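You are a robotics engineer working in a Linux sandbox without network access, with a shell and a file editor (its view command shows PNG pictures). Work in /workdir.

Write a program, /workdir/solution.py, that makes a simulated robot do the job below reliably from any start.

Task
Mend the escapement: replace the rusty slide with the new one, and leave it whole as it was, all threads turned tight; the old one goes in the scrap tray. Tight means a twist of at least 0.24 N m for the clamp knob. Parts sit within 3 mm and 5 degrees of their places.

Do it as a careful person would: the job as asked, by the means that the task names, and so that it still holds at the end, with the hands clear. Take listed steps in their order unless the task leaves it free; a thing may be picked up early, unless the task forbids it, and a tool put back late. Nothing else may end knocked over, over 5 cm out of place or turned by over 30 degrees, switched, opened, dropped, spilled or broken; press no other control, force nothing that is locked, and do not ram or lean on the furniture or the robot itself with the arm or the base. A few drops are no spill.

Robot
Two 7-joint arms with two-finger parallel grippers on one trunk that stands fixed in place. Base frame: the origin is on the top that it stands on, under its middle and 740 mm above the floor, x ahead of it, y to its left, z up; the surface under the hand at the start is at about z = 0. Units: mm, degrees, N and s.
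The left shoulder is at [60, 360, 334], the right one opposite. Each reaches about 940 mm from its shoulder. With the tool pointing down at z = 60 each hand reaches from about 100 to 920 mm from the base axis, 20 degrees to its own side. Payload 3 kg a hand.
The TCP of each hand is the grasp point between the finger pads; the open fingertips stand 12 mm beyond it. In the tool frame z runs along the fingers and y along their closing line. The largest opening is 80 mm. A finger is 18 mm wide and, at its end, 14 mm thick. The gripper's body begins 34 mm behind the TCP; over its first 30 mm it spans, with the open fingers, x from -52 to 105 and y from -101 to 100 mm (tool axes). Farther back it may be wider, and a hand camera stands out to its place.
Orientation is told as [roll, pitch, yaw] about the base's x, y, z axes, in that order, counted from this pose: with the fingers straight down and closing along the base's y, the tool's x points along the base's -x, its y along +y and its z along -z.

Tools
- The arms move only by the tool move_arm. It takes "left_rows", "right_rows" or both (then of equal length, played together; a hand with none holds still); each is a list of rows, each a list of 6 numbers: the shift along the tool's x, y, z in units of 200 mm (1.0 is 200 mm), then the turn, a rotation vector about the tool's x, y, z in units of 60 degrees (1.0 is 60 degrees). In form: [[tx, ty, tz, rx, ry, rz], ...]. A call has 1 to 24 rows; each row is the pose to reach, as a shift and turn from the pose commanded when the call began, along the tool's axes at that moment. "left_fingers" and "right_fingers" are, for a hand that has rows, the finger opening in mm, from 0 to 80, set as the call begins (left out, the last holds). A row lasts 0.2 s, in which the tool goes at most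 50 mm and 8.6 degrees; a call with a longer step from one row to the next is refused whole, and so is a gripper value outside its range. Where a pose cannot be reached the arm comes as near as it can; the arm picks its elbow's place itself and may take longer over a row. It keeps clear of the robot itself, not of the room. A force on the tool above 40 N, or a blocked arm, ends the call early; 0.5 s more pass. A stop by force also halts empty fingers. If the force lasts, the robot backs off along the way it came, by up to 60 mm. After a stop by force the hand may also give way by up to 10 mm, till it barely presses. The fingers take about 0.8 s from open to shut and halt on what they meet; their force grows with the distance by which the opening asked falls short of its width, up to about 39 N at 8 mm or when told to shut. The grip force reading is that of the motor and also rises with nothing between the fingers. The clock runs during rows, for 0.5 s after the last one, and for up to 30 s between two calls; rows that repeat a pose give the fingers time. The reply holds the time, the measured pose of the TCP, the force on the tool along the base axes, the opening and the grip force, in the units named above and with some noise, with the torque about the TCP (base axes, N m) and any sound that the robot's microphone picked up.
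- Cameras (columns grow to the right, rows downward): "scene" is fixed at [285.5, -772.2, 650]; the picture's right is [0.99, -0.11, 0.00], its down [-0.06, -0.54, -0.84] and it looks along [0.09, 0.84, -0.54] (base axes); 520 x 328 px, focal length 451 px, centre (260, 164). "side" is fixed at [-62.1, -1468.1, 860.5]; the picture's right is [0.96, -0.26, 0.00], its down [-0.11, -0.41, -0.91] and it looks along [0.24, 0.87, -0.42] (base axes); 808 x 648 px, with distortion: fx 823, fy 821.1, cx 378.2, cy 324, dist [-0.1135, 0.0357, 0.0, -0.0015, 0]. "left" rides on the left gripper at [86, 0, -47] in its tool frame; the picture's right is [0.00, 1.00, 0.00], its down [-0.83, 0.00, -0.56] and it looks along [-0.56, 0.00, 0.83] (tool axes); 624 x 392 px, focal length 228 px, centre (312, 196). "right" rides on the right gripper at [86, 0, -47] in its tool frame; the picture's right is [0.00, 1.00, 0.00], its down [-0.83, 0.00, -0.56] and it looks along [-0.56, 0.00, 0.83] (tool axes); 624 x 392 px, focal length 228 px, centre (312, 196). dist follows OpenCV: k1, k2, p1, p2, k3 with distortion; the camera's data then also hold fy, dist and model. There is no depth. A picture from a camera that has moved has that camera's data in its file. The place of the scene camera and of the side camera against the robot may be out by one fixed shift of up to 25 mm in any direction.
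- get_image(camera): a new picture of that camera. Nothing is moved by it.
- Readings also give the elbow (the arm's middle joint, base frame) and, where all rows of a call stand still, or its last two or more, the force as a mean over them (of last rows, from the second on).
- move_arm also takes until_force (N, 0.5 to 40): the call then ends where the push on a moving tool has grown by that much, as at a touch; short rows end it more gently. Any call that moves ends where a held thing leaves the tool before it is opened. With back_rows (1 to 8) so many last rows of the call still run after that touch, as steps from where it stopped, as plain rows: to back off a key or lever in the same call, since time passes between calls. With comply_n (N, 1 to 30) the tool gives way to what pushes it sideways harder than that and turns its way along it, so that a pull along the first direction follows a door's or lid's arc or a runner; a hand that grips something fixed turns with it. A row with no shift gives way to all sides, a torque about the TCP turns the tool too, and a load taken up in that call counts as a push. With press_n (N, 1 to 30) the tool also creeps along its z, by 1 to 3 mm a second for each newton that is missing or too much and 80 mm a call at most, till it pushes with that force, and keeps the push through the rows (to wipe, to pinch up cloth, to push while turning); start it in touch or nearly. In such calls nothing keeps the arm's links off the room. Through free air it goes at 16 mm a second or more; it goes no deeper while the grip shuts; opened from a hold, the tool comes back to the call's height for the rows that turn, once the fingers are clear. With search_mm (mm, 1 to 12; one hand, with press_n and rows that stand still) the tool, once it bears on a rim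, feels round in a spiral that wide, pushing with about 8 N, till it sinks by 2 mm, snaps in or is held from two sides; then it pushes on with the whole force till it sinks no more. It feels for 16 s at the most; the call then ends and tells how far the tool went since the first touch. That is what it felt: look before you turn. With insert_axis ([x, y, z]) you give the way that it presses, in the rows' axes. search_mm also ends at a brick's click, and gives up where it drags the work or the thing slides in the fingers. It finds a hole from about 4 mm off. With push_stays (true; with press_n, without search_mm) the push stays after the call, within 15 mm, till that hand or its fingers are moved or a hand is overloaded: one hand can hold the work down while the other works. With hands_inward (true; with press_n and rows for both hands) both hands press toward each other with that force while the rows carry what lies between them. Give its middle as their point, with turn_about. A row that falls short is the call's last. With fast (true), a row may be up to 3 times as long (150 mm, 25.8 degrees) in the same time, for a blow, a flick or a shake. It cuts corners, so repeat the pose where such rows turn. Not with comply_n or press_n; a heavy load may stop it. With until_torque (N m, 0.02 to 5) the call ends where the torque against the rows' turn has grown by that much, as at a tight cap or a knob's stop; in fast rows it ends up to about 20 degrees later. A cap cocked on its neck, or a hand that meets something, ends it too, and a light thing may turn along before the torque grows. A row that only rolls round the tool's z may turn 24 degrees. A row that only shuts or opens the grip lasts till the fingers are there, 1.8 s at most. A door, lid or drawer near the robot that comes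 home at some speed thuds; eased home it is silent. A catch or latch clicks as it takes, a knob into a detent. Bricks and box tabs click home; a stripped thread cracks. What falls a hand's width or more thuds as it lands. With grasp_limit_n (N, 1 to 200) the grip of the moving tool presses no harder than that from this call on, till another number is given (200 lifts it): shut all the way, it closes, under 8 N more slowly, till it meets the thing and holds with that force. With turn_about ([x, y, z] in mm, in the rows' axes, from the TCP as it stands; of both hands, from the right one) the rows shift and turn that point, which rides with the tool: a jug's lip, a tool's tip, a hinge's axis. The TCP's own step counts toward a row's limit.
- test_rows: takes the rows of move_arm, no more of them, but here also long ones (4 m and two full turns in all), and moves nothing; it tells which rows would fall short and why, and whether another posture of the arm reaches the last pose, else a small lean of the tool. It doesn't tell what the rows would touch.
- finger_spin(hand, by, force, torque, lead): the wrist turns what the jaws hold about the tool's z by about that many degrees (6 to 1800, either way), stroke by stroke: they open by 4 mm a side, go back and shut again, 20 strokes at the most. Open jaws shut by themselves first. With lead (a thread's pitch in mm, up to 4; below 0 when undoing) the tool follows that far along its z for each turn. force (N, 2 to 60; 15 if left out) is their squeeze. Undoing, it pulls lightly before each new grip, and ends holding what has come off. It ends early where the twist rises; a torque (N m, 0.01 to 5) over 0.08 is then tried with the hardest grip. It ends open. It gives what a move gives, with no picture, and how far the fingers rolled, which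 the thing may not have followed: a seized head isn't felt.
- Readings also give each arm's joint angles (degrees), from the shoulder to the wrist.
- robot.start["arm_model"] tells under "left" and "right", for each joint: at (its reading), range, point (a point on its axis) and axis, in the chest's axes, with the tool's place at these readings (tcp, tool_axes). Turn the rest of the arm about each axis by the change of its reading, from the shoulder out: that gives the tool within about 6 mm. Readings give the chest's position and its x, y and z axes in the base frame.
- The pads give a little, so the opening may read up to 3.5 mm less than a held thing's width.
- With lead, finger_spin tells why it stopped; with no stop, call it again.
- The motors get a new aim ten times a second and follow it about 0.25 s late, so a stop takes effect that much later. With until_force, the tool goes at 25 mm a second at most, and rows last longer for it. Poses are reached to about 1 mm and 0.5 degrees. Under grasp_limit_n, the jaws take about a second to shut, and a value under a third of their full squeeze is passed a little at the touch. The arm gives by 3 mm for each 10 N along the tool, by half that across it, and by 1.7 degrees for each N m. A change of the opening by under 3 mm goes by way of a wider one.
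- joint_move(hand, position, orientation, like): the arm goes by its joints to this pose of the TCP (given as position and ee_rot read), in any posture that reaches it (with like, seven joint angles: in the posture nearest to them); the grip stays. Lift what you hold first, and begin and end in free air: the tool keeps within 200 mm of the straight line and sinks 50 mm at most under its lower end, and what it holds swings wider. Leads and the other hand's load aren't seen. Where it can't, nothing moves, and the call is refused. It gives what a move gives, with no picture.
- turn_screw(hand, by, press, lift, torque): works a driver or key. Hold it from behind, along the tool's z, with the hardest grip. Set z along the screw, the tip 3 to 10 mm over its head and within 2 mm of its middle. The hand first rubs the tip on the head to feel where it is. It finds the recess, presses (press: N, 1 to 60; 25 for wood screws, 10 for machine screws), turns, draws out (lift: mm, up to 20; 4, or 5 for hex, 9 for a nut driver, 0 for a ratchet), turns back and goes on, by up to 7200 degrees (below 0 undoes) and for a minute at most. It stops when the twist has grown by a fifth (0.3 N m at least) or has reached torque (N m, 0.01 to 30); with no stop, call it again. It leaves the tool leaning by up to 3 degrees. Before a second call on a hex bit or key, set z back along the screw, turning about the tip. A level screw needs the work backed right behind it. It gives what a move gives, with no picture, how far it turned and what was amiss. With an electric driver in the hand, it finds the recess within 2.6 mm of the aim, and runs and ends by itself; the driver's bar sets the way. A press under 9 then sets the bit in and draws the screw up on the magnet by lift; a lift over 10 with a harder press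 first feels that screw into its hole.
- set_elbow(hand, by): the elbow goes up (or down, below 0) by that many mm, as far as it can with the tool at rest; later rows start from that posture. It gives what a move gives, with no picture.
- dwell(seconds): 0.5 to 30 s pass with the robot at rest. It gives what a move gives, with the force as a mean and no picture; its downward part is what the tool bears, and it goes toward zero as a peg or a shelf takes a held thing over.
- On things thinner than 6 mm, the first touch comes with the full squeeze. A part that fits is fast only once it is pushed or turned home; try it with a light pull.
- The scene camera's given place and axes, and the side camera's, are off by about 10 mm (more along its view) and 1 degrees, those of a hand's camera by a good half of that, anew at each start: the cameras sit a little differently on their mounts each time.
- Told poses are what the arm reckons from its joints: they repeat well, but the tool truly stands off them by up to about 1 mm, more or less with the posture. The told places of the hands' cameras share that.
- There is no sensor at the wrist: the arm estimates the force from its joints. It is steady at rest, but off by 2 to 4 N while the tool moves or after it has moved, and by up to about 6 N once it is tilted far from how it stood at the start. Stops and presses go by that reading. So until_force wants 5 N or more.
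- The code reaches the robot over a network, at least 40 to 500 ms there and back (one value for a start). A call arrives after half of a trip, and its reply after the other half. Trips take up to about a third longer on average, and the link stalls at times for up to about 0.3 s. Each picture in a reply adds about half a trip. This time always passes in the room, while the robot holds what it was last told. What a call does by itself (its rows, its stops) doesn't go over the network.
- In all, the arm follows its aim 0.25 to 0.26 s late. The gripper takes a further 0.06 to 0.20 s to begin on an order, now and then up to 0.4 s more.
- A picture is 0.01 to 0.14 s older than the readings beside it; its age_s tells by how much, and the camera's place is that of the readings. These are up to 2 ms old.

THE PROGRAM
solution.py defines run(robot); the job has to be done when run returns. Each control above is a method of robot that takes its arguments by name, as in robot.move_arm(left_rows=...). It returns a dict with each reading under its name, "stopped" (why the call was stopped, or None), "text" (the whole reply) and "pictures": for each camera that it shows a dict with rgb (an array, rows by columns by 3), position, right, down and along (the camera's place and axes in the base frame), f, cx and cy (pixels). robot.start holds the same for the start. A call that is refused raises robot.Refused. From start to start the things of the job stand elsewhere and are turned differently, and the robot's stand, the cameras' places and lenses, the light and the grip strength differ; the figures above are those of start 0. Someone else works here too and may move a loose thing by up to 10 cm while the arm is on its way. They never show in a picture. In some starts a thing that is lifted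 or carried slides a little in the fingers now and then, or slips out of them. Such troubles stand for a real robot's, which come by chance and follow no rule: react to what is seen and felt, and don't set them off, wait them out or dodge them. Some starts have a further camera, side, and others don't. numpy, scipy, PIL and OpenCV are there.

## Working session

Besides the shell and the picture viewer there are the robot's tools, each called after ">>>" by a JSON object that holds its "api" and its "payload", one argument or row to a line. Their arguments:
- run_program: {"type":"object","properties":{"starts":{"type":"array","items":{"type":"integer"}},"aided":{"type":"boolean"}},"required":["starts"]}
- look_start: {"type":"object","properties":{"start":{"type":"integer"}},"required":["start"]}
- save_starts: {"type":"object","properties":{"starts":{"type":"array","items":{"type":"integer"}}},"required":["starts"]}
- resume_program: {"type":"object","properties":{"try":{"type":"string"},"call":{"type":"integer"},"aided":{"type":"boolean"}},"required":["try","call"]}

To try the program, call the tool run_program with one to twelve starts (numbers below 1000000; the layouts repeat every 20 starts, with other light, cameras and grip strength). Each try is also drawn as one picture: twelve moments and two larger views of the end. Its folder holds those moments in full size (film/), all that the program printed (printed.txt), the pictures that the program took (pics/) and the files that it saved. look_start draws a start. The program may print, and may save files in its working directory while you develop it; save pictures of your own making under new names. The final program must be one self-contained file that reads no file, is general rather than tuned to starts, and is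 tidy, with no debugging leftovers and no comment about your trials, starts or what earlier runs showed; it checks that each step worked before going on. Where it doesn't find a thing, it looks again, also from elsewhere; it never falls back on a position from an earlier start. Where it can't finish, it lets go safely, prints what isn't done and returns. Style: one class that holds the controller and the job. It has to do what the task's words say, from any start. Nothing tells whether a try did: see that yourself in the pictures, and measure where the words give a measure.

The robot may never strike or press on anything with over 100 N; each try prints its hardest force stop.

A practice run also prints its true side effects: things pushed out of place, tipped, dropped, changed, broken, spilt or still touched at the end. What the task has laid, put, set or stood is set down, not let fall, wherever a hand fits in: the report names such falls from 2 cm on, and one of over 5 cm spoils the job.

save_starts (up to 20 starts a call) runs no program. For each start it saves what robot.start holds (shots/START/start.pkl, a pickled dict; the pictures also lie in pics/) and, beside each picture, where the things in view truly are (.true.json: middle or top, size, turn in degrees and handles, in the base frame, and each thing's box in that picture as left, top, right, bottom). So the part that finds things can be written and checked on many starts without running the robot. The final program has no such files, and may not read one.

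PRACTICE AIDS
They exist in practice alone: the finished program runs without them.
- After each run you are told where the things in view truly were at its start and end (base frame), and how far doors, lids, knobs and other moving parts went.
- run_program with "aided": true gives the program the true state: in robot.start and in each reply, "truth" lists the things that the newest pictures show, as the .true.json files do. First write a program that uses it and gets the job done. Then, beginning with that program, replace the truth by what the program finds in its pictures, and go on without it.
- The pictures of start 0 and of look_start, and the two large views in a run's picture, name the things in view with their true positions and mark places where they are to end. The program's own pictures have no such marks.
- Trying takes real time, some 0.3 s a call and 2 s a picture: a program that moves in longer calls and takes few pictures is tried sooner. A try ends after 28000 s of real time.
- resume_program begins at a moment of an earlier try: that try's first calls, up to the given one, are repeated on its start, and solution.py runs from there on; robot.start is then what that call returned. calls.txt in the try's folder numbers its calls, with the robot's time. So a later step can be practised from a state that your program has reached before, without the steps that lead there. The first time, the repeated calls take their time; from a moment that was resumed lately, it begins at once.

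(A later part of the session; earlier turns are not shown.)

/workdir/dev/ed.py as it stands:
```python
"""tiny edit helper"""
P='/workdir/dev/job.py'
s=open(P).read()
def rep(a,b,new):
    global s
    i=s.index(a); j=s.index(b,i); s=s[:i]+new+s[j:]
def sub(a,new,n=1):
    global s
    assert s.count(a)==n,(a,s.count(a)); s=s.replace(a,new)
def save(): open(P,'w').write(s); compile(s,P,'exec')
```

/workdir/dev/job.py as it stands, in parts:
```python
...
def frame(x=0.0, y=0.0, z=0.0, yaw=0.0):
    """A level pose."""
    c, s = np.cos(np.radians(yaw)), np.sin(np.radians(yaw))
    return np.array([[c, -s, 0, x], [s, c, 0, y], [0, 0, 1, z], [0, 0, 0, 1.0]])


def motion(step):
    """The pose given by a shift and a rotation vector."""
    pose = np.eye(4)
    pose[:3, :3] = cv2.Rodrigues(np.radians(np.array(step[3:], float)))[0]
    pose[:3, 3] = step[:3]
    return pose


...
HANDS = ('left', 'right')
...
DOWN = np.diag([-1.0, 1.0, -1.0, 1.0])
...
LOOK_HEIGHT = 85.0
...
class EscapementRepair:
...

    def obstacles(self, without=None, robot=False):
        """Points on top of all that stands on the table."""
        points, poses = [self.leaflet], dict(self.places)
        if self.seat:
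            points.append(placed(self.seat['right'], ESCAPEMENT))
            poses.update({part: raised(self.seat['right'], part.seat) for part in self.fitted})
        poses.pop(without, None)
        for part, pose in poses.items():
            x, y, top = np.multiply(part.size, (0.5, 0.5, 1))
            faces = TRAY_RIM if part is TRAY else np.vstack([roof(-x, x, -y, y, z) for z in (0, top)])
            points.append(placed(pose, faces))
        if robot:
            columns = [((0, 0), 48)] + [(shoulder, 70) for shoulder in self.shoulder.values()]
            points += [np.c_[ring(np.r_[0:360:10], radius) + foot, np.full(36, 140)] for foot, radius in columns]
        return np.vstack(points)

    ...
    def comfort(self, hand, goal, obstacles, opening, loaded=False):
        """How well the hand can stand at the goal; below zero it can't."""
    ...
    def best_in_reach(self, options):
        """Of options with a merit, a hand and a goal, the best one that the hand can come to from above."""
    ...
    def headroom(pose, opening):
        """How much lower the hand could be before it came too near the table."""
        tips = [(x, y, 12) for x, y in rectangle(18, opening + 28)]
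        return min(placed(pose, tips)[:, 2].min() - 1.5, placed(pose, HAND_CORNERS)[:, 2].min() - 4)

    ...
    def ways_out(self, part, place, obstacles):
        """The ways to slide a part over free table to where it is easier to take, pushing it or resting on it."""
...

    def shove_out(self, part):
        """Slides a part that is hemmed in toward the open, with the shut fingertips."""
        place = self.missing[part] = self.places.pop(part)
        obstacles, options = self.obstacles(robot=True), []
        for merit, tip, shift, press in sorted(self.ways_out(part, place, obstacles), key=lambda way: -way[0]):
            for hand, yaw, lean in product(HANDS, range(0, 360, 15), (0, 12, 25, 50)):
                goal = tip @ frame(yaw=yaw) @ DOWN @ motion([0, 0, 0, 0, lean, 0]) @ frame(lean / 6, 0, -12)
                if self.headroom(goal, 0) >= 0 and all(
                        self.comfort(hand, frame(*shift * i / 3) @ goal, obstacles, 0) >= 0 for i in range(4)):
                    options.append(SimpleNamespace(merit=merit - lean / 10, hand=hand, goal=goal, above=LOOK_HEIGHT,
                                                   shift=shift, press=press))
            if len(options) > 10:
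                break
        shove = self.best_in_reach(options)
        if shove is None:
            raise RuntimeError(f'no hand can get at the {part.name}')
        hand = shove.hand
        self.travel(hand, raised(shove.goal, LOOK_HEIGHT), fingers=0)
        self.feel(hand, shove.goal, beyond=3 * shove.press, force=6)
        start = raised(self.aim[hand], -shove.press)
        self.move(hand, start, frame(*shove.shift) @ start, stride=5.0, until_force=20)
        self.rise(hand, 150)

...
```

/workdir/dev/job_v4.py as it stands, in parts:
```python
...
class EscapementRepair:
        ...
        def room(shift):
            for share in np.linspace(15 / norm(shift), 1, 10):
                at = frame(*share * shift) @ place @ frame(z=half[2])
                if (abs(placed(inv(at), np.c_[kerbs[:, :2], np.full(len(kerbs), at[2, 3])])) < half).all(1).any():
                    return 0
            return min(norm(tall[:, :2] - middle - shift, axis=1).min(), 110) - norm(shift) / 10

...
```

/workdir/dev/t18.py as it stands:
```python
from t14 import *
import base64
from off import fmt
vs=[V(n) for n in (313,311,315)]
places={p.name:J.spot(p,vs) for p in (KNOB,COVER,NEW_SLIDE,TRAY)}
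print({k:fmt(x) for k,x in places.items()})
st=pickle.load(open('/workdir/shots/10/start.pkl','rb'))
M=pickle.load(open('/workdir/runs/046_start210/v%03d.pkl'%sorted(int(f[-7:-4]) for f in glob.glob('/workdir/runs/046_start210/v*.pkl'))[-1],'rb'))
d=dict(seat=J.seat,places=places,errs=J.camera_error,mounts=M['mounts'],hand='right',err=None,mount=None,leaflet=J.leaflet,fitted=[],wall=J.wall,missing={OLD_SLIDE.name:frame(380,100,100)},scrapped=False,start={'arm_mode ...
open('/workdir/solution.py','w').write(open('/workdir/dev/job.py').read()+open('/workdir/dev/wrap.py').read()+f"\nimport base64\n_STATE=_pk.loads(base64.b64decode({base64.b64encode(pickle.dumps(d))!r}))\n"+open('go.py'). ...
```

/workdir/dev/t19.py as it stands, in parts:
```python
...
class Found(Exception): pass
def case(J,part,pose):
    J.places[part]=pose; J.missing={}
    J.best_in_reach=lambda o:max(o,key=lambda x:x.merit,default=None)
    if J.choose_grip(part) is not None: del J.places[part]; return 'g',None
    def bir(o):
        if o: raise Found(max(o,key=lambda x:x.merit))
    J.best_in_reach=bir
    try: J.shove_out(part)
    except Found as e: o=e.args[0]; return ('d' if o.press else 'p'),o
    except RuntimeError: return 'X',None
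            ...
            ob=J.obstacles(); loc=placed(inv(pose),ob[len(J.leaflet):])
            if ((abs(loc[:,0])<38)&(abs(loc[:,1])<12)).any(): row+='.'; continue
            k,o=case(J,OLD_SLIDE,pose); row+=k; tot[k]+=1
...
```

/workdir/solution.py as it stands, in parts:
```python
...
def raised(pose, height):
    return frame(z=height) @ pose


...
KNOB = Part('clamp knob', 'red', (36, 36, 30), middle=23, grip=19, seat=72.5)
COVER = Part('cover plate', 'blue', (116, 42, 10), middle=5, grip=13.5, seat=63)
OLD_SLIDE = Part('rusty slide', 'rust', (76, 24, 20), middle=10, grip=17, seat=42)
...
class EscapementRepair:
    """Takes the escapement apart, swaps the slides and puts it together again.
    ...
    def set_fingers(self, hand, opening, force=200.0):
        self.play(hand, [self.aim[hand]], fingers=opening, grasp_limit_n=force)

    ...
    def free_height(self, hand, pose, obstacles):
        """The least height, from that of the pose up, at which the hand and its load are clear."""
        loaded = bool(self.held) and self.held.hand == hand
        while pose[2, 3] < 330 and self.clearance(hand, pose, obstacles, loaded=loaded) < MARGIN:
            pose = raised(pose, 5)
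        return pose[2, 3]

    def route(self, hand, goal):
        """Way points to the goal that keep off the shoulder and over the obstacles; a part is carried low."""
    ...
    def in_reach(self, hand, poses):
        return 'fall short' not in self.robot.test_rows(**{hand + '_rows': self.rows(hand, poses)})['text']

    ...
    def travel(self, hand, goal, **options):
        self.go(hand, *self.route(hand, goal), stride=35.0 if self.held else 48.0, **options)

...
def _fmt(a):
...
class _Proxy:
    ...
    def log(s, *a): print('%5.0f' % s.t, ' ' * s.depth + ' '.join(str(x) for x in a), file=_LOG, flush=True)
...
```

```bash
cd /workdir/dev; python3 - <<'E'
from ed import *
sub('''    def obstacles(self, without=None, robot=False):
        """Points on top of all that stands on the table."""
        points, poses = [self.leaflet], dict(self.places)
''','''    def obstacles(self, without=None, robot=False, give=0.0):
        """Points on top of all that stands on the table; the leaflet's steep face is taken to give way by so much."""
        points, poses = [self.leaflet - (0, 0, 2 * give)], dict(self.places)
''')
rep('''    def shove_out(self, part):''','''        hand = shove.hand
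''','''    def shoves(self, part, place, obstacles):
        """The best few of those ways for which a hand has room."""
        options = []
        for merit, tip, shift, press in sorted(self.ways_out(part, place, obstacles), key=lambda way: -way[0]):
            for hand, yaw, lean in product(HANDS, range(0, 360, 15), (0, 12, 25, 50)):
                goal = tip @ frame(yaw=yaw) @ DOWN @ motion([0, 0, 0, 0, lean, 0]) @ frame(lean / 6, 0, -12)
                if self.headroom(goal, 0) >= 0 and all(
                        self.comfort(hand, frame(*shift * i / 3) @ goal, obstacles, 0) >= 0 for i in range(4)):
                    options.append(SimpleNamespace(merit=merit - lean / 10, hand=hand, goal=goal, above=LOOK_HEIGHT,
                                                   shift=shift, press=press))
            if len(options) > 10:
                break
        return options

    def shove_out(self, part):
        """Slides a hemmed-in part toward the open with the shut fingertips, if need be grazing the leaflet."""
        place = self.missing[part] = self.places.pop(part)
        for give in (0, 12, 24):
            shove = self.best_in_reach(self.shoves(part, place, self.obstacles(robot=True, give=give)))
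            if shove:
                break
        else:
            raise RuntimeError(f'no hand can get at the {part.name}')
''')
save()
E
python3 - <<'E'
import re
s=open('/workdir/dev/t19.py').read()
s=s.replace("""    def bir(o):
        if o: raise Found(max(o,key=lambda x:x.merit))""","""    n=[0]
    def bir(o):
        if o: raise Found(max(o,key=lambda x:x.merit))
        n[0]+=1""").replace("return ('d' if o.press else 'p'),o","return ('d' if o.press else 'p')+str(n[0] or ''),o").replace("row+=k;","row+=k+' ';").replace("row+='.'","row+='. '")
open('/workdir/dev/t19.py','w').write(s)
E
(timeout 570 python3 t19.py 0 4 10 1 > /tmp/a.txt &  timeout 570 python3 t19.py 6 7 16 > /tmp/b.txt; wait); cat /tmp/a.txt /tmp/b.txt
```

```text
0 ['d1 d d d g ', 'p2 d1 d d g ', 'p2 d1 d . . '] 183
4 ['X . . . . ', 'X d2 . . . ', 'd2 d1 d d g '] 183
10 ['d2 p1 d d1 . ', 'd2 p1 g d g ', 'd2 p1 g d g '] 158
6 ['g d1 d d g ', 'g g d d g ', 'g g g d g '] 63
7 ['d2 d1 d d g ', 'd d g d g ', 'g g g d g '] 111
16 ['d1 d d d g ', 'g g g g g ', 'g g g g g '] 48
Counter({'g': 27, 'd': 14, 'd1': 3, 'd2': 1})
```

```bash
cd /workdir/dev; python3 unused.py; awk 'length>120' job.py; python3 t18.py | tail -1
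```

```text
[] 1328
{'clamp knob': '<393.2 -60.7 0.0|0.0 0.0 180.0>', 'cover plate': '<361.3 -181.2 0.0|0.0 0.0 89.8>', 'new slide': '<196.7 -138.2 0.0|0.0 0.0 142.1>', 'scrap tray': '<209.1 309.7 0.0|0.0 0.0 90.1>'}
```

>>> {"api": "resume_program", "payload": {
  "try": "045_start210",
  "call": 310,
  "aided": true
}}

```text
start 210: the program ran to its end; ended at 873 s after 228 calls; force stops 0; side effects: none; picture: runs/054_start210/film.png
truly, at the start (base frame, mm): new slide middle [196.0, -137.0, 10.0], turned 143.0 degrees; cover plate middle [240.0, 30.0, 68.0], turned -90.0 degrees; clamp knob middle [240.0, 30.0, 87.0], turned -90.0 degrees; scrap tray top [210.0, 310.0, 4.0], turned -90.0 degrees; leaflet middle [484.0, 296.0, 133.0], turned -95.0 degrees; scrap tray middle [210.0, 310.0, 15.0], turned -90.0 degrees
truly, at the end (base frame, mm): new slide middle [240.0, 29.0, 52.0], turned -90.0 degrees; cover plate middle [240.0, 30.0, 68.0], turned 90.0 degrees; clamp knob middle [240.0, 30.0, 87.0], turned 1.0 degrees; rusty slide middle [214.0, 310.0, 14.0], turned -90.0 degrees; scrap tray top [210.0, 310.0, 4.0], turned -90.0 degrees; scrap tray middle [210.0, 310.0, 15.0], turned -90.0 degrees; leaflet middle [499.0, 299.0, 133.0], turned -92.0 degrees
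542 the rusty slide was hemmed in
640 the new slide has moved
The escapement is mended.
t 872.9 calls 538
```

```bash
cd /workdir/dev; cat > rigleaf.py <<'E'

# rig: one part is let go over the leaflet's face
_rig = {}
def _carry(self, options, _f=EscapementRepair.carry_over):
    px = self.robot
    want = _rig.setdefault('part', [OLD_SLIDE] * 4 + [COVER, KNOB])
    if isinstance(want, list): want = _rig['part'] = want[int(px.rng.integers(len(want)))]
    if self.held.part is want and not _rig.get('done'):
        _rig['done'] = 1; hand = self.held.hand; L = self.leaflet
        for _ in range(30):
            low = L[(L[:, 2] > 25) & (L[:, 2] < 80)]; low = low[norm(low[:, :2] - L[0, :2], axis=1) < 220]; low = low[norm(low[:, :2] - L[0, :2], axis=1) > 50]
            p = low[px.rng.integers(len(low))]
            goal = frame(p[0], p[1], 60, float(px.rng.uniform(-180, 180))) @ DOWN
            goal = raised(goal, self.free_height(hand, goal, self.obstacles()) - 60)
            if goal[2, 3] < 190 and self.comfort(hand, goal, self.obstacles(robot=True), 60) >= 0 and self.in_reach(hand, self.route(hand, goal)[1:-1]): break
        else: return _f(self, options)
        self.travel(hand, goal); px.log('RIG DROP', want.name, _fmt(goal))
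        self.set_fingers(hand, self.held.opening); self.set_fingers(hand, 0)
        raise RuntimeError('rig drop of ' + want.name)
    return _f(self, options)
EscapementRepair.carry_over = _carry
E
./mk; cat rigleaf.py >> ../solution.py
```

```text
(no output)
```

>>> {"api": "run_program", "payload": {
  "starts": [240,241,242,244,246,247,248,250,252,253,255,256],
  "aided": true
}}

```text
start 240: the program ran to its end; ended at 1187 s after 625 calls; force stops 5, the hardest at 40 N; side effects: none; picture: runs/055_start240/film.png
truly, at the start (base frame, mm): new slide middle [241.0, -173.0, 10.0], turned 3.0 degrees; cover plate middle [240.0, -20.0, 68.0], turned -90.0 degrees; clamp knob middle [240.0, -20.0, 87.0], turned -90.0 degrees; scrap tray top [210.0, 260.0, 4.0], turned -90.0 degrees; leaflet middle [447.0, 195.0, 133.0], turned -74.0 degrees; scrap tray middle [210.0, 260.0, 15.0], turned -90.0 degrees
truly, at the end (base frame, mm): new slide middle [240.0, -20.0, 52.0], turned -90.0 degrees; cover plate middle [240.0, -19.0, 68.0], turned -90.0 degrees; clamp knob middle [240.0, -20.0, 87.0], turned -1.0 degrees; rusty slide middle [210.0, 260.0, 14.0], turned 150.0 degrees; scrap tray top [210.0, 260.0, 4.0], turned -90.0 degrees; leaflet middle [459.0, 200.0, 133.0], turned -74.0 degrees; scrap tray middle [210.0, 260.0, 15.0], turned -90.0 degrees
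264 rig drop of rusty slide
316 the rusty slide was hemmed in
376 the rusty slide was hemmed in
430 the rusty slide was hemmed in
487 the rusty slide was hemmed in
540 the rusty slide was hemmed in
596 the rusty slide was hemmed in
640 the rusty slide was hemmed in
694 the rusty slide was hemmed in
747 the rusty slide was hemmed in
803 the rusty slide was hemmed in
862 the rusty slide was hemmed in
The escapement is mended.
t 1187.1 calls 625

start 241: the program ran to its end; ended at 656 s after 401 calls; force stops 0; side effects: none; picture: runs/055_start241/film.png
truly, at the start (base frame, mm): new slide middle [280.0, -323.0, 10.0], turned 171.0 degrees; cover plate middle [290.0, -120.0, 68.0], turned -90.0 degrees; clamp knob middle [290.0, -120.0, 87.0], turned -90.0 degrees; scrap tray top [260.0, 160.0, 4.0], turned -90.0 degrees; leaflet middle [542.0, 139.0, 133.0], turned -100.0 degrees
truly, at the end (base frame, mm): new slide middle [290.0, -119.0, 52.0], turned -90.0 degrees; cover plate middle [291.0, -120.0, 68.0], turned -90.0 degrees; clamp knob middle [290.0, -120.0, 87.0], turned 2.0 degrees; rusty slide middle [259.0, 159.0, 14.0], turned -29.0 degrees; scrap tray top [260.0, 160.0, 4.0], turned -90.0 degrees; scrap tray middle [260.0, 160.0, 15.0], turned -90.0 degrees
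250 rig drop of rusty slide
349 there is no place in reach for the rusty slide
The escapement is mended.
t 656.0 calls 401

start 242: the program ran to its end; ended at 1363 s after 567 calls; force stops 0; side effects: none; picture: runs/055_start242/film.png
truly, at the start (base frame, mm): new slide middle [475.0, -187.0, 10.0], turned 31.0 degrees; cover plate middle [340.0, -70.0, 68.0], turned -90.0 degrees; clamp knob middle [340.0, -70.0, 87.0], turned -90.0 degrees; scrap tray top [310.0, 210.0, 4.0], turned -90.0 degrees; leaflet middle [528.0, 249.0, 133.0], turned -90.0 degrees
truly, at the end (base frame, mm): new slide middle [475.0, -187.0, 10.0], turned 31.0 degrees; cover plate middle [340.0, -70.0, 68.0], turned -90.0 degrees; clamp knob middle [389.0, 194.0, 15.0], turned -168.0 degrees; scrap tray top [310.0, 210.0, 4.0], turned -90.0 degrees; leaflet middle [528.0, 249.0, 133.0], turned -90.0 degrees; scrap tray middle [310.0, 210.0, 15.0], turned -90.0 degrees
244 rig drop of clamp knob
304 the clamp knob is not where it was
365 the clamp knob is not where it was
430 the clamp knob is not where it was
491 the clamp knob is not where it was
542 the clamp knob is not where it was
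601 the clamp knob is not where it was
661 the clamp knob is not where it was
726 the clamp knob is not where it was
778 the clamp knob is not where it was
832 the clamp knob is not where it was
886 the clamp knob is not where it was
943 the clamp knob is not where it was
1006 the clamp knob is not where it was
1058 the clamp knob is not where it was
1118 the clamp knob is not where it was
1182 the clamp knob is not where it was
1248 the clamp knob is not where it was
1302 the clamp knob is not where it was
1356 the clamp knob is not where it was
Not done: take off the cover plate, scrap the rusty slide, fit the new slide, fit the cover plate, fit the clamp knob, tighten the clamp knob.
t 1362.5 calls 567

start 244: the program ran to its end; ended at 848 s after 515 calls; force stops 1, the hardest at 40 N; side effects: none; picture: runs/055_start244/film.png
truly, at the start (base frame, mm): new slide middle [264.0, -176.0, 10.0], turned 158.0 degrees; cover plate middle [240.0, -20.0, 68.0], turned -90.0 degrees; clamp knob middle [240.0, -20.0, 87.0], turned -90.0 degrees; scrap tray top [210.0, 260.0, 4.0], turned -90.0 degrees; leaflet middle [453.0, 176.0, 133.0], turned -98.0 degrees
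truly, at the end (base frame, mm): new slide middle [240.0, -20.0, 52.0], turned -90.0 degrees; cover plate middle [240.0, -20.0, 68.0], turned -90.0 degrees; clamp knob middle [240.0, -20.0, 87.0], turned 0.0 degrees; rusty slide middle [204.0, 251.0, 16.0], turned -60.0 degrees; scrap tray top [210.0, 260.0, 4.0], turned -90.0 degrees; leaflet middle [468.0, 175.0, 133.0], turned -96.0 degrees; scrap tray middle [210.0, 260.0, 15.0], turned -90.0 degrees
253 rig drop of rusty slide
307 the rusty slide was hemmed in
364 the rusty slide was hemmed in
412 the rusty slide was hemmed in
456 the rusty slide was hemmed in
500 the rusty slide was hemmed in
The escapement is mended.
t 848.3 calls 515

start 246: the program ran to its end; ended at 564 s after 353 calls; force stops 0; side effects: none; picture: runs/055_start246/film.png
truly, at the start (base frame, mm): new slide middle [456.0, -118.0, 10.0], turned -114.0 degrees; cover plate middle [290.0, -70.0, 68.0], turned -90.0 degrees; clamp knob middle [290.0, -70.0, 87.0], turned -90.0 degrees; scrap tray top [260.0, 210.0, 4.0], turned -90.0 degrees; leaflet middle [536.0, 185.0, 133.0], turned -84.0 degrees; scrap tray middle [260.0, 210.0, 15.0], turned -90.0 degrees
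truly, at the end (base frame, mm): new slide middle [290.0, -70.0, 52.0], turned -90.0 degrees; cover plate middle [291.0, -70.0, 67.0], turned -90.0 degrees; clamp knob middle [290.0, -70.0, 87.0], turned -4.0 degrees; rusty slide middle [261.0, 210.0, 14.0], turned -151.0 degrees; scrap tray top [260.0, 210.0, 4.0], turned -90.0 degrees; scrap tray middle [260.0, 210.0, 15.0], turned -90.0 degrees; leaflet middle [547.0, 187.0, 133.0], turned -81.0 degrees
227 rig drop of cover plate
The escapement is mended.
t 563.6 calls 353

start 247: the program ran to its end; ended at 501 s after 319 calls; force stops 0; side effects: none; picture: runs/055_start247/film.png
truly, at the start (base frame, mm): new slide middle [266.0, -273.0, 10.0], turned -148.0 degrees; cover plate middle [290.0, -120.0, 68.0], turned -90.0 degrees; clamp knob middle [290.0, -120.0, 87.0], turned -90.0 degrees; rusty slide middle [290.0, -120.0, 52.0], turned -90.0 degrees; scrap tray top [260.0, 160.0, 4.0], turned -90.0 degrees; leaflet middle [561.0, 135.0, 133.0], turned -102.0 degrees; scrap tray middle [260.0, 160.0, 15.0], turned -90.0 degrees
truly, at the end (base frame, mm): cover plate middle [291.0, -119.0, 68.0], turned -90.0 degrees; clamp knob middle [290.0, -120.0, 87.0], turned -51.0 degrees; rusty slide middle [260.0, 160.0, 14.0], turned -30.0 degrees; scrap tray top [260.0, 160.0, 4.0], turned -90.0 degrees; scrap tray middle [260.0, 160.0, 15.0], turned -90.0 degrees; leaflet middle [561.0, 135.0, 133.0], turned -102.0 degrees
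The escapement is mended.
t 501.0 calls 319

start 248: the program ran to its end; ended at 751 s after 442 calls; force stops 0; side effects: none; picture: runs/055_start248/film.png
truly, at the start (base frame, mm): new slide middle [433.0, -275.0, 10.0], turned 39.0 degrees; cover plate middle [340.0, -120.0, 68.0], turned -90.0 degrees; clamp knob middle [340.0, -120.0, 87.0], turned -90.0 degrees; scrap tray top [310.0, 160.0, 4.0], turned -90.0 degrees; leaflet middle [591.0, 163.0, 133.0], turned -94.0 degrees; scrap tray middle [310.0, 160.0, 15.0], turned -90.0 degrees
truly, at the end (base frame, mm): new slide middle [340.0, -120.0, 52.0], turned -90.0 degrees; cover plate middle [340.0, -120.0, 68.0], turned -90.0 degrees; clamp knob middle [340.0, -120.0, 87.0], turned 3.0 degrees; rusty slide middle [310.0, 160.0, 16.0], turned 90.0 degrees; scrap tray top [310.0, 160.0, 4.0], turned -90.0 degrees; scrap tray middle [310.0, 160.0, 15.0], turned -90.0 degrees; leaflet middle [600.0, 163.0, 133.0], turned -92.0 degrees
224 the right hand did not arrive (stopped in row 10 (right hand): the held thing left the tool; the commanded pose is now the measured one)
273 rig drop of rusty slide
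346 the rusty slide was hemmed in
443 the new slide has moved
510 the cover plate was hemmed in
The escapement is mended.
t 750.5 calls 442

start 250: the program ran to its end; ended at 691 s after 376 calls; force stops 0; side effects: none; picture: runs/055_start250/film.png
truly, at the start (base frame, mm): new slide middle [196.0, -137.0, 10.0], turned 143.0 degrees; cover plate middle [240.0, 30.0, 68.0], turned -90.0 degrees; clamp knob middle [240.0, 30.0, 87.0], turned -90.0 degrees; rusty slide middle [240.0, 30.0, 52.0], turned -90.0 degrees; scrap tray top [210.0, 310.0, 4.0], turned -90.0 degrees; leaflet middle [484.0, 296.0, 133.0], turned -95.0 degrees; scrap tray middle [210.0, 310.0, 15.0], turned -90.0 degrees
truly, at the end (base frame, mm): new slide middle [240.0, 29.0, 52.0], turned -90.0 degrees; cover plate middle [239.0, 30.0, 68.0], turned -90.0 degrees; clamp knob middle [240.0, 30.0, 87.0], turned 1.0 degrees; rusty slide middle [209.0, 310.0, 16.0], turned 91.0 degrees; scrap tray top [210.0, 310.0, 4.0], turned -90.0 degrees; scrap tray middle [210.0, 310.0, 15.0], turned -90.0 degrees; leaflet middle [491.0, 295.0, 133.0], turned -95.0 degrees
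285 rig drop of rusty slide
The escapement is mended.
t 690.4 calls 376

start 252: the program ran to its end; ended at 764 s after 468 calls; force stops 0; side effects: none; picture: runs/055_start252/film.png
truly, at the start (base frame, mm): new slide middle [188.0, -239.0, 10.0], turned 158.0 degrees; cover plate middle [240.0, 30.0, 68.0], turned -90.0 degrees; clamp knob middle [240.0, 30.0, 87.0], turned -90.0 degrees; scrap tray top [210.0, 310.0, 4.0], turned -90.0 degrees; leaflet middle [483.0, 292.0, 133.0], turned -81.0 degrees
truly, at the end (base frame, mm): new slide middle [240.0, 31.0, 52.0], turned -90.0 degrees; cover plate middle [241.0, 30.0, 68.0], turned -90.0 degrees; clamp knob middle [240.0, 30.0, 87.0], turned 1.0 degrees; rusty slide middle [209.0, 299.0, 14.0], turned -30.0 degrees; scrap tray top [210.0, 310.0, 4.0], turned -90.0 degrees; scrap tray middle [210.0, 310.0, 15.0], turned -90.0 degrees; leaflet middle [498.0, 295.0, 133.0], turned -79.0 degrees
229 the right hand did not arrive (stopped in row 12 (right hand): the held thing left the tool; the commanded pose is now the measured one)
292 the cover plate was hemmed in
351 rig drop of rusty slide
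395 there is no place in reach for the rusty slide
The escapement is mended.
t 763.8 calls 468

start 253: the program ran to its end; ended at 815 s after 465 calls; force stops 1, the hardest at 40 N; side effects: none; picture: runs/055_start253/film.png
truly, at the start (base frame, mm): new slide middle [184.0, -173.0, 10.0], turned 70.0 degrees; cover plate middle [340.0, -20.0, 68.0], turned -90.0 degrees; clamp knob middle [340.0, -20.0, 87.0], turned -90.0 degrees; scrap tray top [310.0, 260.0, 4.0], turned -90.0 degrees; leaflet middle [536.0, 328.0, 133.0], turned -73.0 degrees; scrap tray middle [310.0, 260.0, 15.0], turned -90.0 degrees
truly, at the end (base frame, mm): new slide middle [340.0, -19.0, 52.0], turned -90.0 degrees; cover plate middle [341.0, -20.0, 68.0], turned -90.0 degrees; clamp knob middle [340.0, -20.0, 87.0], turned 119.0 degrees; rusty slide middle [307.0, 260.0, 14.0], turned -150.0 degrees; scrap tray top [307.0, 260.0, 4.0], turned -89.0 degrees; scrap tray middle [307.0, 260.0, 15.0], turned -89.0 degrees
198 rig drop of clamp knob
256 the clamp knob was hemmed in
321 the clamp knob was hemmed in
503 the clamp knob has moved
The escapement is mended.
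t 814.9 calls 465

start 255: the program ran to its end; ended at 825 s after 495 calls; force stops 1, the hardest at 40 N; side effects: none; picture: runs/055_start255/film.png
truly, at the start (base frame, mm): new slide middle [180.0, -165.0, 10.0], turned 155.0 degrees; cover plate middle [290.0, -70.0, 68.0], turned -90.0 degrees; clamp knob middle [290.0, -70.0, 87.0], turned -90.0 degrees; scrap tray top [260.0, 210.0, 4.0], turned -90.0 degrees; leaflet middle [573.0, 124.0, 133.0], turned -84.0 degrees; scrap tray middle [260.0, 210.0, 15.0], turned -90.0 degrees
truly, at the end (base frame, mm): new slide middle [290.0, -69.0, 52.0], turned -90.0 degrees; cover plate middle [289.0, -70.0, 68.0], turned -90.0 degrees; clamp knob middle [290.0, -70.0, 87.0], turned -3.0 degrees; rusty slide middle [261.0, 210.0, 16.0], turned -30.0 degrees; scrap tray top [260.0, 210.0, 4.0], turned -90.0 degrees; scrap tray middle [260.0, 210.0, 15.0], turned -90.0 degrees; leaflet middle [591.0, 126.0, 133.0], turned -80.0 degrees
258 rig drop of rusty slide
311 the scrap tray is not where it was
458 the new slide is not between the fingers
462 the left hand did not arrive (out of reach)
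The escapement is mended.
t 825.2 calls 495

start 256: the program ran to its end; ended at 826 s after 443 calls; force stops 3, the hardest at 40 N; side effects: none; picture: runs/055_start256/film.png
truly, at the start (base frame, mm): new slide middle [417.0, -81.0, 10.0], turned -63.0 degrees; cover plate middle [290.0, -120.0, 68.0], turned -90.0 degrees; clamp knob middle [290.0, -120.0, 87.0], turned -90.0 degrees; scrap tray top [260.0, 160.0, 4.0], turned -90.0 degrees; leaflet middle [483.0, 236.0, 133.0], turned -92.0 degrees
truly, at the end (base frame, mm): new slide middle [290.0, -121.0, 52.0], turned -90.0 degrees; cover plate middle [290.0, -120.0, 68.0], turned -90.0 degrees; clamp knob middle [290.0, -120.0, 87.0], turned 2.0 degrees; rusty slide middle [261.0, 162.0, 16.0], turned 30.0 degrees; scrap tray top [260.0, 160.0, 4.0], turned -90.0 degrees; scrap tray middle [260.0, 160.0, 15.0], turned -90.0 degrees
276 rig drop of rusty slide
343 the rusty slide was hemmed in
397 the rusty slide was hemmed in
455 the rusty slide was hemmed in
457 the right hand did not arrive (out of reach)
588 the cover plate has moved
The escapement is mended.
t 825.8 calls 443
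```

```bash
cd /workdir; dev/S 055 242 230 440; echo; for s in 240 244 256 253 255; do echo == $s; grep -e LOCATED -e "shift=" -e "passed its" -e "{'until_force': 20}" -e RIG runs/055_start$s/log.txt | awk '/RIG/{on=1} on' | sed 's/  */ /g; s/, /,/g; s/\.0,/,/g; s/the force on the tool//; s/(the readings.*//; s/; the commanded.*//; s/stopped in row/r/; s/< best_in_reach//; s/ Tz.* j / /' | cut -c1-170 | head -${N:-42}; done
```

```text
 240 RIG DROP clamp knob <458.7 228.9 185.0|0.0 0.0 -13.3 v>
 244 !! raised in set_aside ('rig drop of clamp knob')
 275 < LOCATED clamp knob <389.2 193.7 32.7|0.0 0.0 -109.0 v> TRUE [[389,194,15.0],-168,180]
 294 < choose_grip {merit=-416.07 hand=right goal=<390.5 193.2 31.0|0.0 -20.0 -19.0 v> hold=<-0.7 -0.0 2.1|-20.0 0.0 -90.0 v> width=18
 304 !! raised in look_again ('the clamp knob is not where it was')
 341 < LOCATED clamp knob <388.6 193.8 31.8|0.0 0.0 -107.4 v> TRUE [[389,194,15.0],-168,180]
 341 < choose_grip {merit=-408.50 hand=right goal=<390.3 194.2 30.2|9.5 -24.3 -9.4 v> hold=<-0.9 0.0 2.2|-22.9 -12.7 -117.4 v> width=18
 365 !! raised in look_again ('the clamp knob is not where it was')
 403 < LOCATED clamp knob <388.6 194.0 32.5|0.0 0.0 73.4 v> TRUE [[389,194,15.0],-168,180]
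 419 < choose_grip {merit=-422.20 hand=left goal=<390.0 194.3 30.8|7.1 -18.7 -7.8 v> hold=<-0.7 0.0 2.1|17.5 9.8 61.5 v> width=18
 430 !! raised in look_again ('the clamp knob is not where it was')

== 240
 262 RIG DROP rusty slide <373.5 137.1 185.0|0.0 0.0 44.1 v>
 291 < LOCATED rusty slide <301.4 190.3 0.0|0.0 0.0 -53.8> TRUE [[302,190,10.0],126,180]
 291 < shoves [{merit=36.50 hand=right goal=<301.4 250.0 16.0|0.0 0.0 15.0 v> shift=[-0,-45.0] press=0},{merit=17.68 hand=left goal=<301.4 190.3 32.0|0.0 0.0 0.0 v> shift
 291  {merit=36.50 hand=right goal=<301.4 250.0 16.0|0.0 0.0 15.0 v> shift=[-0,-45.0] press=0}
 314 #180 R 11 {'until_force': 20} [301.4,205.2,16.3] [0,-0.3,15.1] F [0.4,-0.8,0.3] [75,41,-8,110,10,29,45] 
 344 < LOCATED rusty slide <303.7 165.0 0.0|0.0 0.0 -50.0> TRUE [[304,164,10.0],130,180]
 344 < shoves [{merit=29.69 hand=left goal=<304.2 165.1 32.2|0.0 12.0 15.0 v> shift=[15,-26.0] press=2},{merit=29.69 hand=right goal=<304.2 165.1 32.2|0.0 12.0 15.0 v> sh
 361  {merit=29.69 hand=left goal=<304.2 165.1 32.2|0.0 12.0 15.0 v> shift=[15,-26.0] press=2}
 374 #205 L 7 {'until_force': 20} [308.4,158.2,33.6] [0,12,15.1] F [0.2,1.3,-1.8] [33,12,8,162,33,15,23] STOP r 5 (left hand):  passed its limit at 40 N 
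 400 < LOCATED rusty slide <306.7 158.3 0.0|0.0 0.0 -50.1> TRUE [[308,158,10.0],130,180]
 400 < shoves [{merit=22.28 hand=left goal=<307.2 158.5 32.2|0.0 12.0 15.0 v> shift=[15,-26.0] press=2},{merit=22.28 hand=right goal=<307.2 158.5 32.2|0.0 12.0 15.0 v> sh
 414  {merit=22.28 hand=right goal=<307.2 158.5 32.2|0.0 12.0 15.0 v> shift=[15,-26.0] press=2}
 427 #230 R 8 {'until_force': 20} [322,134.7,34.1] [0.4,12,15.0] F [-2.1,2.2,4.1] [57,34,4,117,11,37,36] 
 456 < LOCATED rusty slide <322.0 134.9 0.0|0.0 0.0 -50.6> TRUE [[322,134,10.0],130,180]
 456 < shoves [{merit=19.97 hand=left goal=<322.5 135.0 32.2|0.0 12.0 15.0 v> shift=[15,-26.0] press=2},{merit=19.97 hand=right goal=<322.5 135.0 32.2|0.0 12.0 15.0 v> sh
 472  {merit=19.97 hand=left goal=<322.5 135.0 32.2|0.0 12.0 15.0 v> shift=[15,-26.0] press=2}
 484 #255 L 8 {'until_force': 20} [324.9,131.6,33.7] [0.1,12.1,15.0] F [-2.4,2.6,3.5] [32,14,8,157,27,17,29] STOP r 4 (left hand):  passed its limit at 40 N 
 510 < LOCATED rusty slide <322.8 133.0 0.0|0.0 0.0 -50.2> TRUE [[324,132,10.0],130,180]
 510 < shoves [{merit=18.10 hand=left goal=<323.3 133.1 32.2|0.0 12.0 15.0 v> shift=[-7.8,29.0] press=2},{merit=18.10 hand=right goal=<323.3 133.1 32.2|0.0 12.0 15.0 v> s
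 523  {merit=18.10 hand=right goal=<323.3 133.1 32.2|0.0 12.0 15.0 v> shift=[-7.8,29.0] press=2}
 537 #280 R 8 {'until_force': 20} [315.4,162.8,34.1] [0.1,12.1,15.0] F [0.6,-3,6.2] [58,37,4,112,10,40,39] 
 566 < LOCATED rusty slide <321.5 145.6 0.0|0.0 0.0 -50.2> TRUE [[322,145,10.0],130,180]
 566 < shoves [{merit=22.23 hand=left goal=<322.0 145.7 32.2|0.0 12.0 15.0 v> shift=[7.8,-29.0] press=2},{merit=22.23 hand=right goal=<322.0 145.7 32.2|0.0 12.0 15.0 v> s
 580  {merit=22.23 hand=left goal=<322.0 145.7 32.2|0.0 12.0 15.0 v> shift=[7.8,-29.0] press=2}
 593 #305 L 8 {'until_force': 20} [322.1,143.2,33.7] [0.1,11.9,15.3] F [-1.2,1.1,-1.2] [32,14,8,159,28,16,27] STOP r 4 (left hand):  passed its limit at 40 N 
 618 < LOCATED rusty slide <321.0 144.4 0.0|0.0 0.0 -50.0> TRUE [[322,144,10.0],130,180]
 618 < shoves [{merit=14.09 hand=left goal=<321.5 144.5 32.2|0.0 12.0 15.0 v> shift=[31.1,-115.9] press=2},{merit=14.09 hand=right goal=<321.5 144.5 32.2|0.0 12.0 15.0 v>
 618  {merit=14.09 hand=left goal=<321.5 144.5 32.2|0.0 12.0 15.0 v> shift=[31.1,-115.9] press=2}
 638 #326 L 24 {'until_force': 20} [326.1,131.3,33.7] [0.2,12,15.1] F [0.2,-0.1,-0.8] [40,14,2,156,32,18,26] STOP r 6 (left hand):  passed its limit at 40 N 
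 666 < LOCATED rusty slide <325.1 134.7 0.0|0.0 0.0 -50.2> TRUE [[326,134,10.0],130,180]
 666 < shoves [{merit=19.49 hand=left goal=<325.6 134.9 32.2|0.0 12.0 15.0 v> shift=[-7.8,29.0] press=2},{merit=19.49 hand=right goal=<325.6 134.9 32.2|0.0 12.0 15.0 v> s
 679  {merit=19.49 hand=right goal=<325.6 134.9 32.2|0.0 12.0 15.0 v> shift=[-7.8,29.0] press=2}
 692 #352 R 7 {'until_force': 20} [325.1,136,34.3] [0,12,15.2] F [0.1,-1.3,0.8] [57,35,4,116,10,38,36] STOP r 3 (right hand):  passed its limit at 40 N 
 720 < LOCATED rusty slide <326.3 135.4 0.0|0.0 0.0 -50.5> TRUE [[326,135,10.0],130,180]
 720 < shoves [{merit=20.02 hand=left goal=<326.8 135.5 32.2|0.0 12.0 15.0 v> shift=[18.1,-67.6] press=2},{merit=20.02 hand=right goal=<326.8 135.5 32.2|0.0 12.0 15.0 v> 
 720  {merit=20.02 hand=right goal=<326.8 135.5 32.2|0.0 12.0 15.0 v> shift=[18.1,-67.6] press=2}
 744 #375 R 15 {'until_force': 20} [345.5,68.9,34.1] [0.2,11.7,15.0] F [-1.6,1.9,4.7] [51,30,4,126,10,34,30] 
 772 < LOCATED rusty slide <344.0 73.2 0.0|0.0 0.0 -50.7> TRUE [[344,72,10.0],129,180]
 772 < shoves [{merit=82.75 hand=left goal=<344.5 73.3 32.2|0.0 12.0 15.0 v> shift=[-0,-180.0] press=2},{merit=82.75 hand=right goal=<344.5 73.3 32.2|0.0 12.0 15.0 v> shi
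 786  {merit=82.75 hand=left goal=<344.5 73.3 32.2|0.0 12.0 15.0 v> shift=[-0,-180.0] press=2}
 800 #400 L 24 {'until_force': 20} [345.9,70.4,33.2] [-0.1,11.8,15.2] F [-0.9,3.6,2.2] [39,19,6,148,24,21,37] STOP r 3 (left hand):  changed by as much as was asked
 825 < LOCATED rusty slide <343.5 69.3 0.0|0.0 0.0 -50.4> TRUE [[344,69,10.0],129,180]
== 244
 251 RIG DROP rusty slide <356.6 135.4 155.0|0.0 0.0 -9.8 v>
 276 < LOCATED rusty slide <335.8 190.2 12.7|-90.0 0.0 -52.7 v> TRUE [[328,184,12.0],127,90]
 276 < shoves [{merit=21.56 hand=left goal=<327.9 184.1 36.7|0.0 0.0 0.0 v> shift=[-7.8,29.0] press=2},{merit=21.56 hand=left goal=<327.9 184.1 36.7|0.0 0.0 -15.0 v> shif
 292  {merit=21.56 hand=left goal=<327.9 184.1 36.7|0.0 0.0 0.0 v> shift=[-7.8,29.0] press=2}
 305 #181 L 7 {'until_force': 20} [319.7,213.2,36.1] [0,0,0.1] F [0.5,-3.5,5.7] [28,11,-1,171,-12,-2,38] 
 333 < LOCATED rusty slide <327.4 219.2 12.8|-90.0 0.0 -52.5 v> TRUE [[320,213,12.0],127,90]
 333 < shoves [{merit=50.85 hand=right goal=<319.5 271.3 16.8|0.0 0.0 0.0 v> shift=[-0,-45.0] press=0},{merit=50.85 hand=right goal=<319.5 271.3 16.8|0.0 0.0 -15.0 v> shi
 348  {merit=50.85 hand=right goal=<319.5 271.3 16.8|0.0 0.0 0.0 v> shift=[-0,-45.0] press=0}
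 362 #206 R 11 {'until_force': 20} [318.9,227.9,17.8] [0.1,0.1,0.0] F [-1.1,1.6,2.5] [65,44,1,104,-1,32,67] 
 389 < LOCATED rusty slide <322.3 203.6 13.1|-90.0 0.0 -38.7 v> TRUE [[316,196,12.0],141,90]
 389 < shoves [{merit=50.81 hand=right goal=<316.0 249.3 17.1|0.0 0.0 0.0 v> shift=[-0,-45.0] press=0},{merit=48.12 hand=right goal=<300.9 252.3 17.1|0.0 0.0 0.0 v> shift
 389  {merit=50.81 hand=right goal=<316.0 249.3 17.1|0.0 0.0 0.0 v> shift=[-0,-45.0] press=0}
 410 #229 R 11 {'until_force': 20} [315.5,204.2,18.1] [0.1,0,0.0] F [-1,2.1,2.2] [70,41,-4,109,6,30,62] 
 436 < LOCATED rusty slide <318.9 183.0 12.5|-90.0 0.0 -29.1 v> TRUE [[314,174,12.0],151,90]
 436 < shoves [{merit=67.01 hand=right goal=<314.0 174.3 36.5|0.0 0.0 0.0 v> shift=[0,180.0] press=2},{merit=65.81 hand=right goal=<314.5 174.3 36.7|0.0 12.0 0.0 v> shift
 436  {merit=67.01 hand=right goal=<314.0 174.3 36.5|0.0 0.0 0.0 v> shift=[0,180.0] press=2}
 453 #251 R 24 {'until_force': 20} [314.3,178.1,36.3] [-0.1,0.1,0.0] F [-1.1,0.2,0.6] [60,36,5,116,-6,29,69] STOP r 4 (right hand):  passed its limit at 40 N 
 477 < LOCATED rusty slide <310.0 167.8 12.8|90.0 0.0 -29.3 v> TRUE [[315,176,12.0],151,90]
 477 < shoves [{merit=69.07 hand=right goal=<314.9 176.5 36.8|0.0 0.0 0.0 v> shift=[0,120.0] press=2},{merit=67.87 hand=right goal=<315.4 176.5 37.0|0.0 12.0 0.0 v> shift
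 477  {merit=69.07 hand=right goal=<314.9 176.5 36.8|0.0 0.0 -15.0 v> shift=[0,120.0] press=2}
 497 #272 R 24 {'until_force': 20} [315.2,291.4,36.1] [-0.1,0.1,-15.1] F [-0.1,-2.9,5.7] [67,50,2,88,-2,42,85] 
 498 #273 R 1 {'until_force': 20} [314.4,296.7,36.1] [-0.1,0.1,-15.1] F [-0.5,-3.8,6.8] [68,51,2,87,-2,43,85] 
 526 < LOCATED rusty slide <318.9 290.6 12.6|-90.0 0.0 149.6> TRUE [[314,282,12.0],149,90]
 544 #300 R 6 {'until_force': 20} [311.2,283.1,48.7] [0,19.8,149.6] F [-0.7,0.1,-2.8] [58,52,18,85,-41,57,-53] 
 592 < LOCATED rusty slide <195.7 246.0 16.4|-90.0 0.0 -59.6> TRUE [[204,251,16.0],-60,90]
 623 #364 L 4 {'until_force': 20} [263.1,-174.4,32.1] [-0.2,0,137.7] F [1.2,-0.1,-2.6] [68,34,2,121,-2,26,-151] 
 666 #385 R 4 {'until_force': 20} [477.6,-180.7,28.1] [-0.2,-0.2,-179.6] F [-0.6,-0.3,-1.3] [14,24,7,144,-12,13,-149] 
 705 #406 L 4 {'until_force': 20} [358.6,-238.5,34.1] [0.1,0.1,-0.6] F [0.3,0.1,0.2] [62,46,2,97,-2,38,64] 
== 256
 273 RIG DROP rusty slide <393.2 208.9 155.0|0.0 0.0 -18.7 v>
 305 < LOCATED rusty slide <360.8 169.0 12.1|90.0 0.0 -75.0 v> TRUE [[371,172,12.0],104,90]
 305 < shoves [{merit=106.00 hand=right goal=<370.4 171.6 36.1|0.0 0.0 0.0 v> shift=[-46.6,173.9] press=2},{merit=103.50 hand=right goal=<369.1 171.6 36.8|0.0 25.0 180.0 
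 305  {merit=106.00 hand=right goal=<370.4 171.6 36.1|0.0 0.0 0.0 v> shift=[-46.6,173.9] press=2}
 340 #178 R 24 {'until_force': 20} [354.1,234.3,36.3] [0,0,-0.1] F [-0.9,1.4,2.2] [73,45,-10,99,12,37,56] STOP r 16 (right hand):  passed its limit at 40 N 
 370 < LOCATED rusty slide <349.0 218.5 12.0|90.0 -0.0 -75.0 v> TRUE [[360,222,12.0],105,90]
 370 < shoves [{merit=141.71 hand=right goal=<358.6 221.1 36.0|0.0 0.0 0.0 v> shift=[-90,155.9] press=2},{merit=120.26 hand=right goal=<358.6 221.1 36.0|0.0 0.0 0.0 v> sh
 370  {merit=141.71 hand=right goal=<358.6 221.1 36.0|0.0 0.0 0.0 v> shift=[-90,155.9] press=2}
 395 #201 R 24 {'until_force': 20} [340.5,252.2,36.3] [-0.1,0,0.1] F [-2.8,0.2,0.3] [82,48,-18,95,21,40,53] STOP r 10 (right hand):  passed its limit at 40 N 
 427 < LOCATED rusty slide <339.3 239.5 12.1|90.0 0.0 105.5> TRUE [[350,243,12.0],105,90]
 427 < shoves [{merit=144.31 hand=right goal=<349.0 242.2 36.1|0.0 0.0 0.0 v> shift=[-60,103.9] press=2},{merit=143.11 hand=right goal=<349.5 242.2 36.2|0.0 12.0 0.0 v> s
 427  {merit=144.31 hand=right goal=<349.0 242.2 36.1|0.0 0.0 0.0 v> shift=[-60,103.9] press=2}
 452 #226 R 24 {'until_force': 20} [292.2,337.8,36.9] [-0.1,-0.1,0.2] F [-3.3,-0.4,-1.3] [87,59,-21,76,23,50,60] STOP r 24 (right hand):  passed its limit at 40 N 
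 490 < LOCATED rusty slide <299.8 317.4 11.8|90.0 0.0 -75.5 v> TRUE [[310,321,12.0],104,90]
 507 #255 R 4 {'until_force': 20} [309.8,319.7,33.8] [10.1,0.1,-75.9] F [-2.2,1.5,-4.3] [44,60,34,83,-53,48,-184] 
 550 < LOCATED rusty slide <266.6 154.2 15.3|-84.0 -2.5 30.4> TRUE [[261,162,16.0],30,90]
 570 #289 R 5 {'until_force': 20} [416.4,-80.9,42.7] [-0.2,0.1,96.8] F [-2.1,-0.6,-4.8] [47,21,-7,145,10,15,-66] 
 606 #310 R 4 {'until_force': 20} [537.8,-149.3,28.8] [-0.1,-0.1,155.2] F [-0.9,0.8,-3.2] [38,30,-12,130,17,21,-143] 
 647 #330 L 4 {'until_force': 20} [418.5,-270.5,33.7] [0.2,0.3,3.5] F [0.3,-0.5,-1.1] [60,55,1,80,-1,46,64] 
== 253
 196 RIG DROP clamp knob <465.8 299.3 150.0|0.0 0.0 13.4 v>
 228 < LOCATED clamp knob <408.4 338.5 32.4|0.0 0.0 -126.2 v> TRUE [[408,339,15.0],54,180]
 228 < shoves [{merit=19.61 hand=left goal=<408.4 338.5 44.4|0.0 0.0 15.0 v> shift=[-60,103.9] press=2},{merit=12.97 hand=left goal=<408.4 338.5 44.4|0.0 0.0 15.0 v> shif
 228  {merit=19.61 hand=left goal=<408.4 338.5 44.4|0.0 0.0 15.0 v> shift=[-60,103.9] press=2}
 253 #143 L 24 {'until_force': 20} [401.7,350.4,41.1] [0,0,15.1] F [0.4,-1.3,2.1] [12,12,-6,164,18,4,4] STOP r 6 (left hand):  passed its limit at 40 N 
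 283 < LOCATED clamp knob <402.0 348.8 32.8|0.0 0.0 -126.4 v> TRUE [[401,349,15.0],54,180]
 283 < shoves [{merit=5.28 hand=right goal=<400.7 348.5 45.4|0.0 25.0 -165.0 v> shift=[-60.6,35.0] press=2},{merit=-6.36 hand=left goal=<402.0 348.8 44.8|0.0 0.0 15.0 v> 
 305  {merit=-6.36 hand=left goal=<402.0 348.8 44.8|0.0 0.0 15.0 v> shift=[-26,15.0] press=2}
 318 #171 L 8 {'until_force': 20} [378.5,364.5,41.4] [-0.1,-0.4,15.1] F [3,-1.3,7.4] [-4,10,1,168,-10,1,22] 
 348 < LOCATED clamp knob <383.0 360.0 32.7|0.0 0.0 -126.6 v> TRUE [[401,349,15.0],54,180]
 370 #198 L 4 {'until_force': 20} [381.3,360.1,46.0] [-10,0.2,22.9] F [0.4,-0.2,-0.6] [14,11,-4,162,75,10,-42] 
 413 < LOCATED clamp knob <555.5 -40.0 32.2|0.0 0.0 -100.4 v> TRUE [[555,-40,15.0],81,180]
 433 #230 L 3 {'until_force': 20} [556.1,-39.5,45.5] [0,-27.9,171.0] F [0.4,1.3,0.3] [14,57,29,79,-12,74,-147] 
 471 < LOCATED clamp knob <545.9 -53.0 19.1|-90.0 -10.7 -179.7 v> TRUE [[545,-37,17.0],180,90]
 491 #262 L 4 {'until_force': 20} [545.1,-28.9,31.1] [-0.2,-20,-80.4] F [-0.3,-1.2,-1.1] [32,39,8,116,39,14,-80] 
 529 #281 R 10 {'until_force': 20} [340.1,-18.7,115.5] [-0.1,-0.1,89.9] F [-1.4,-0.2,-3.1] [50,7,0,149,0,24,-39] 
 551 #294 R 13 {'until_force': 20} [340.1,-19.6,129.1] [-0.1,0,90.5] F [0.4,2.9,-3.3] [54,4,-4,149,0,26,-40] 
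 595 #317 L 3 {'until_force': 20} [184.4,-173.1,32.2] [0.3,0,90.3] F [1,0,-2.5] [75,31,2,126,-2,23,-192] 
 627 #335 L 4 {'until_force': 20} [359.4,-210.2,28.9] [-0.1,0.1,-90.1] F [0,-0.8,-1.7] [87,47,-26,102,31,38,-47] 
 656 #352 L 4 {'until_force': 20} [535.6,-34.4,34.2] [0,-0.2,-47.6] F [0.6,0.1,-1.6] [74,46,-35,108,42,38,-34] 
== 255
 255 RIG DROP rusty slide <499.5 -15.7 185.0|0.0 0.0 -20.6 v>
 283 < LOCATED rusty slide <485.7 -75.2 11.8|90.0 0.0 106.3> TRUE [[496,-72,12.0],-74,90]
 304 #181 R 7 {'until_force': 20} [494.3,-72.6,53.8] [0.2,-20.1,16.4] F [1.6,-0.1,-3.0] [53,28,-11,140,39,-7,-11] 
 313 #186 R 3 {'until_force': 20} [258.3,209.8,82.5] [0,-20.1,0.0] F [0.1,-0.2,-1.9] [122,44,-47,118,24,28,64] 
 351 < LOCATED scrap tray <260.1 209.5 0.0|0.0 0.0 90.3> TRUE [[260,210,15.0],-90,0]
 375 < LOCATED rusty slide <420.0 51.5 12.2|90.0 0.0 180.0> TRUE [[421,61,12.0],0,90]
 391 #234 R 4 {'until_force': 20} [417.4,60.5,33.8] [0.2,20,179.8] F [-1.6,0.1,-3.4] [51,31,-3,127,-58,16,-76] 
 427 < LOCATED rusty slide <266.5 218.0 15.7|-90.0 0.0 150.2> TRUE [[261,210,16.0],-30,90]
 458 #272 L 4 {'until_force': 20} [178.3,-164.8,32.3] [-0.1,0.1,154.4] F [-0.1,-1.1,0.8] [77,30,1,128,-1,22,-127] STOP r 4 (left hand):  passed its limit at 40 N 
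 493 < LOCATED new slide <178.8 -166.3 0.0|0.0 0.0 154.2> TRUE [[179,-165,10.0],154,0]
 510 #304 L 3 {'until_force': 20} [179.3,-164.7,31.6] [0.1,-0.2,-6.0] F [-0.6,-2,-3.3] [77,30,0,128,-1,22,72] 
 540 #322 L 4 {'until_force': 20} [300,-239.1,32.0] [0.1,-0.2,134.7] F [-0.6,-1.1,-3.2] [35,51,36,101,-43,43,-132] 
 581 #342 R 4 {'until_force': 20} [389.7,-330.1,28.7] [0,0.1,90.3] F [-0.3,-0.1,-3.5] [7,14,0,165,4,0,-88] 
 622 #362 L 4 {'until_force': 20} [419.8,-210.5,33.7] [-0.1,0.1,-0.7] F [-0.9,-2.2,-0.9] [56,46,1,96,-1,38,58] 
```

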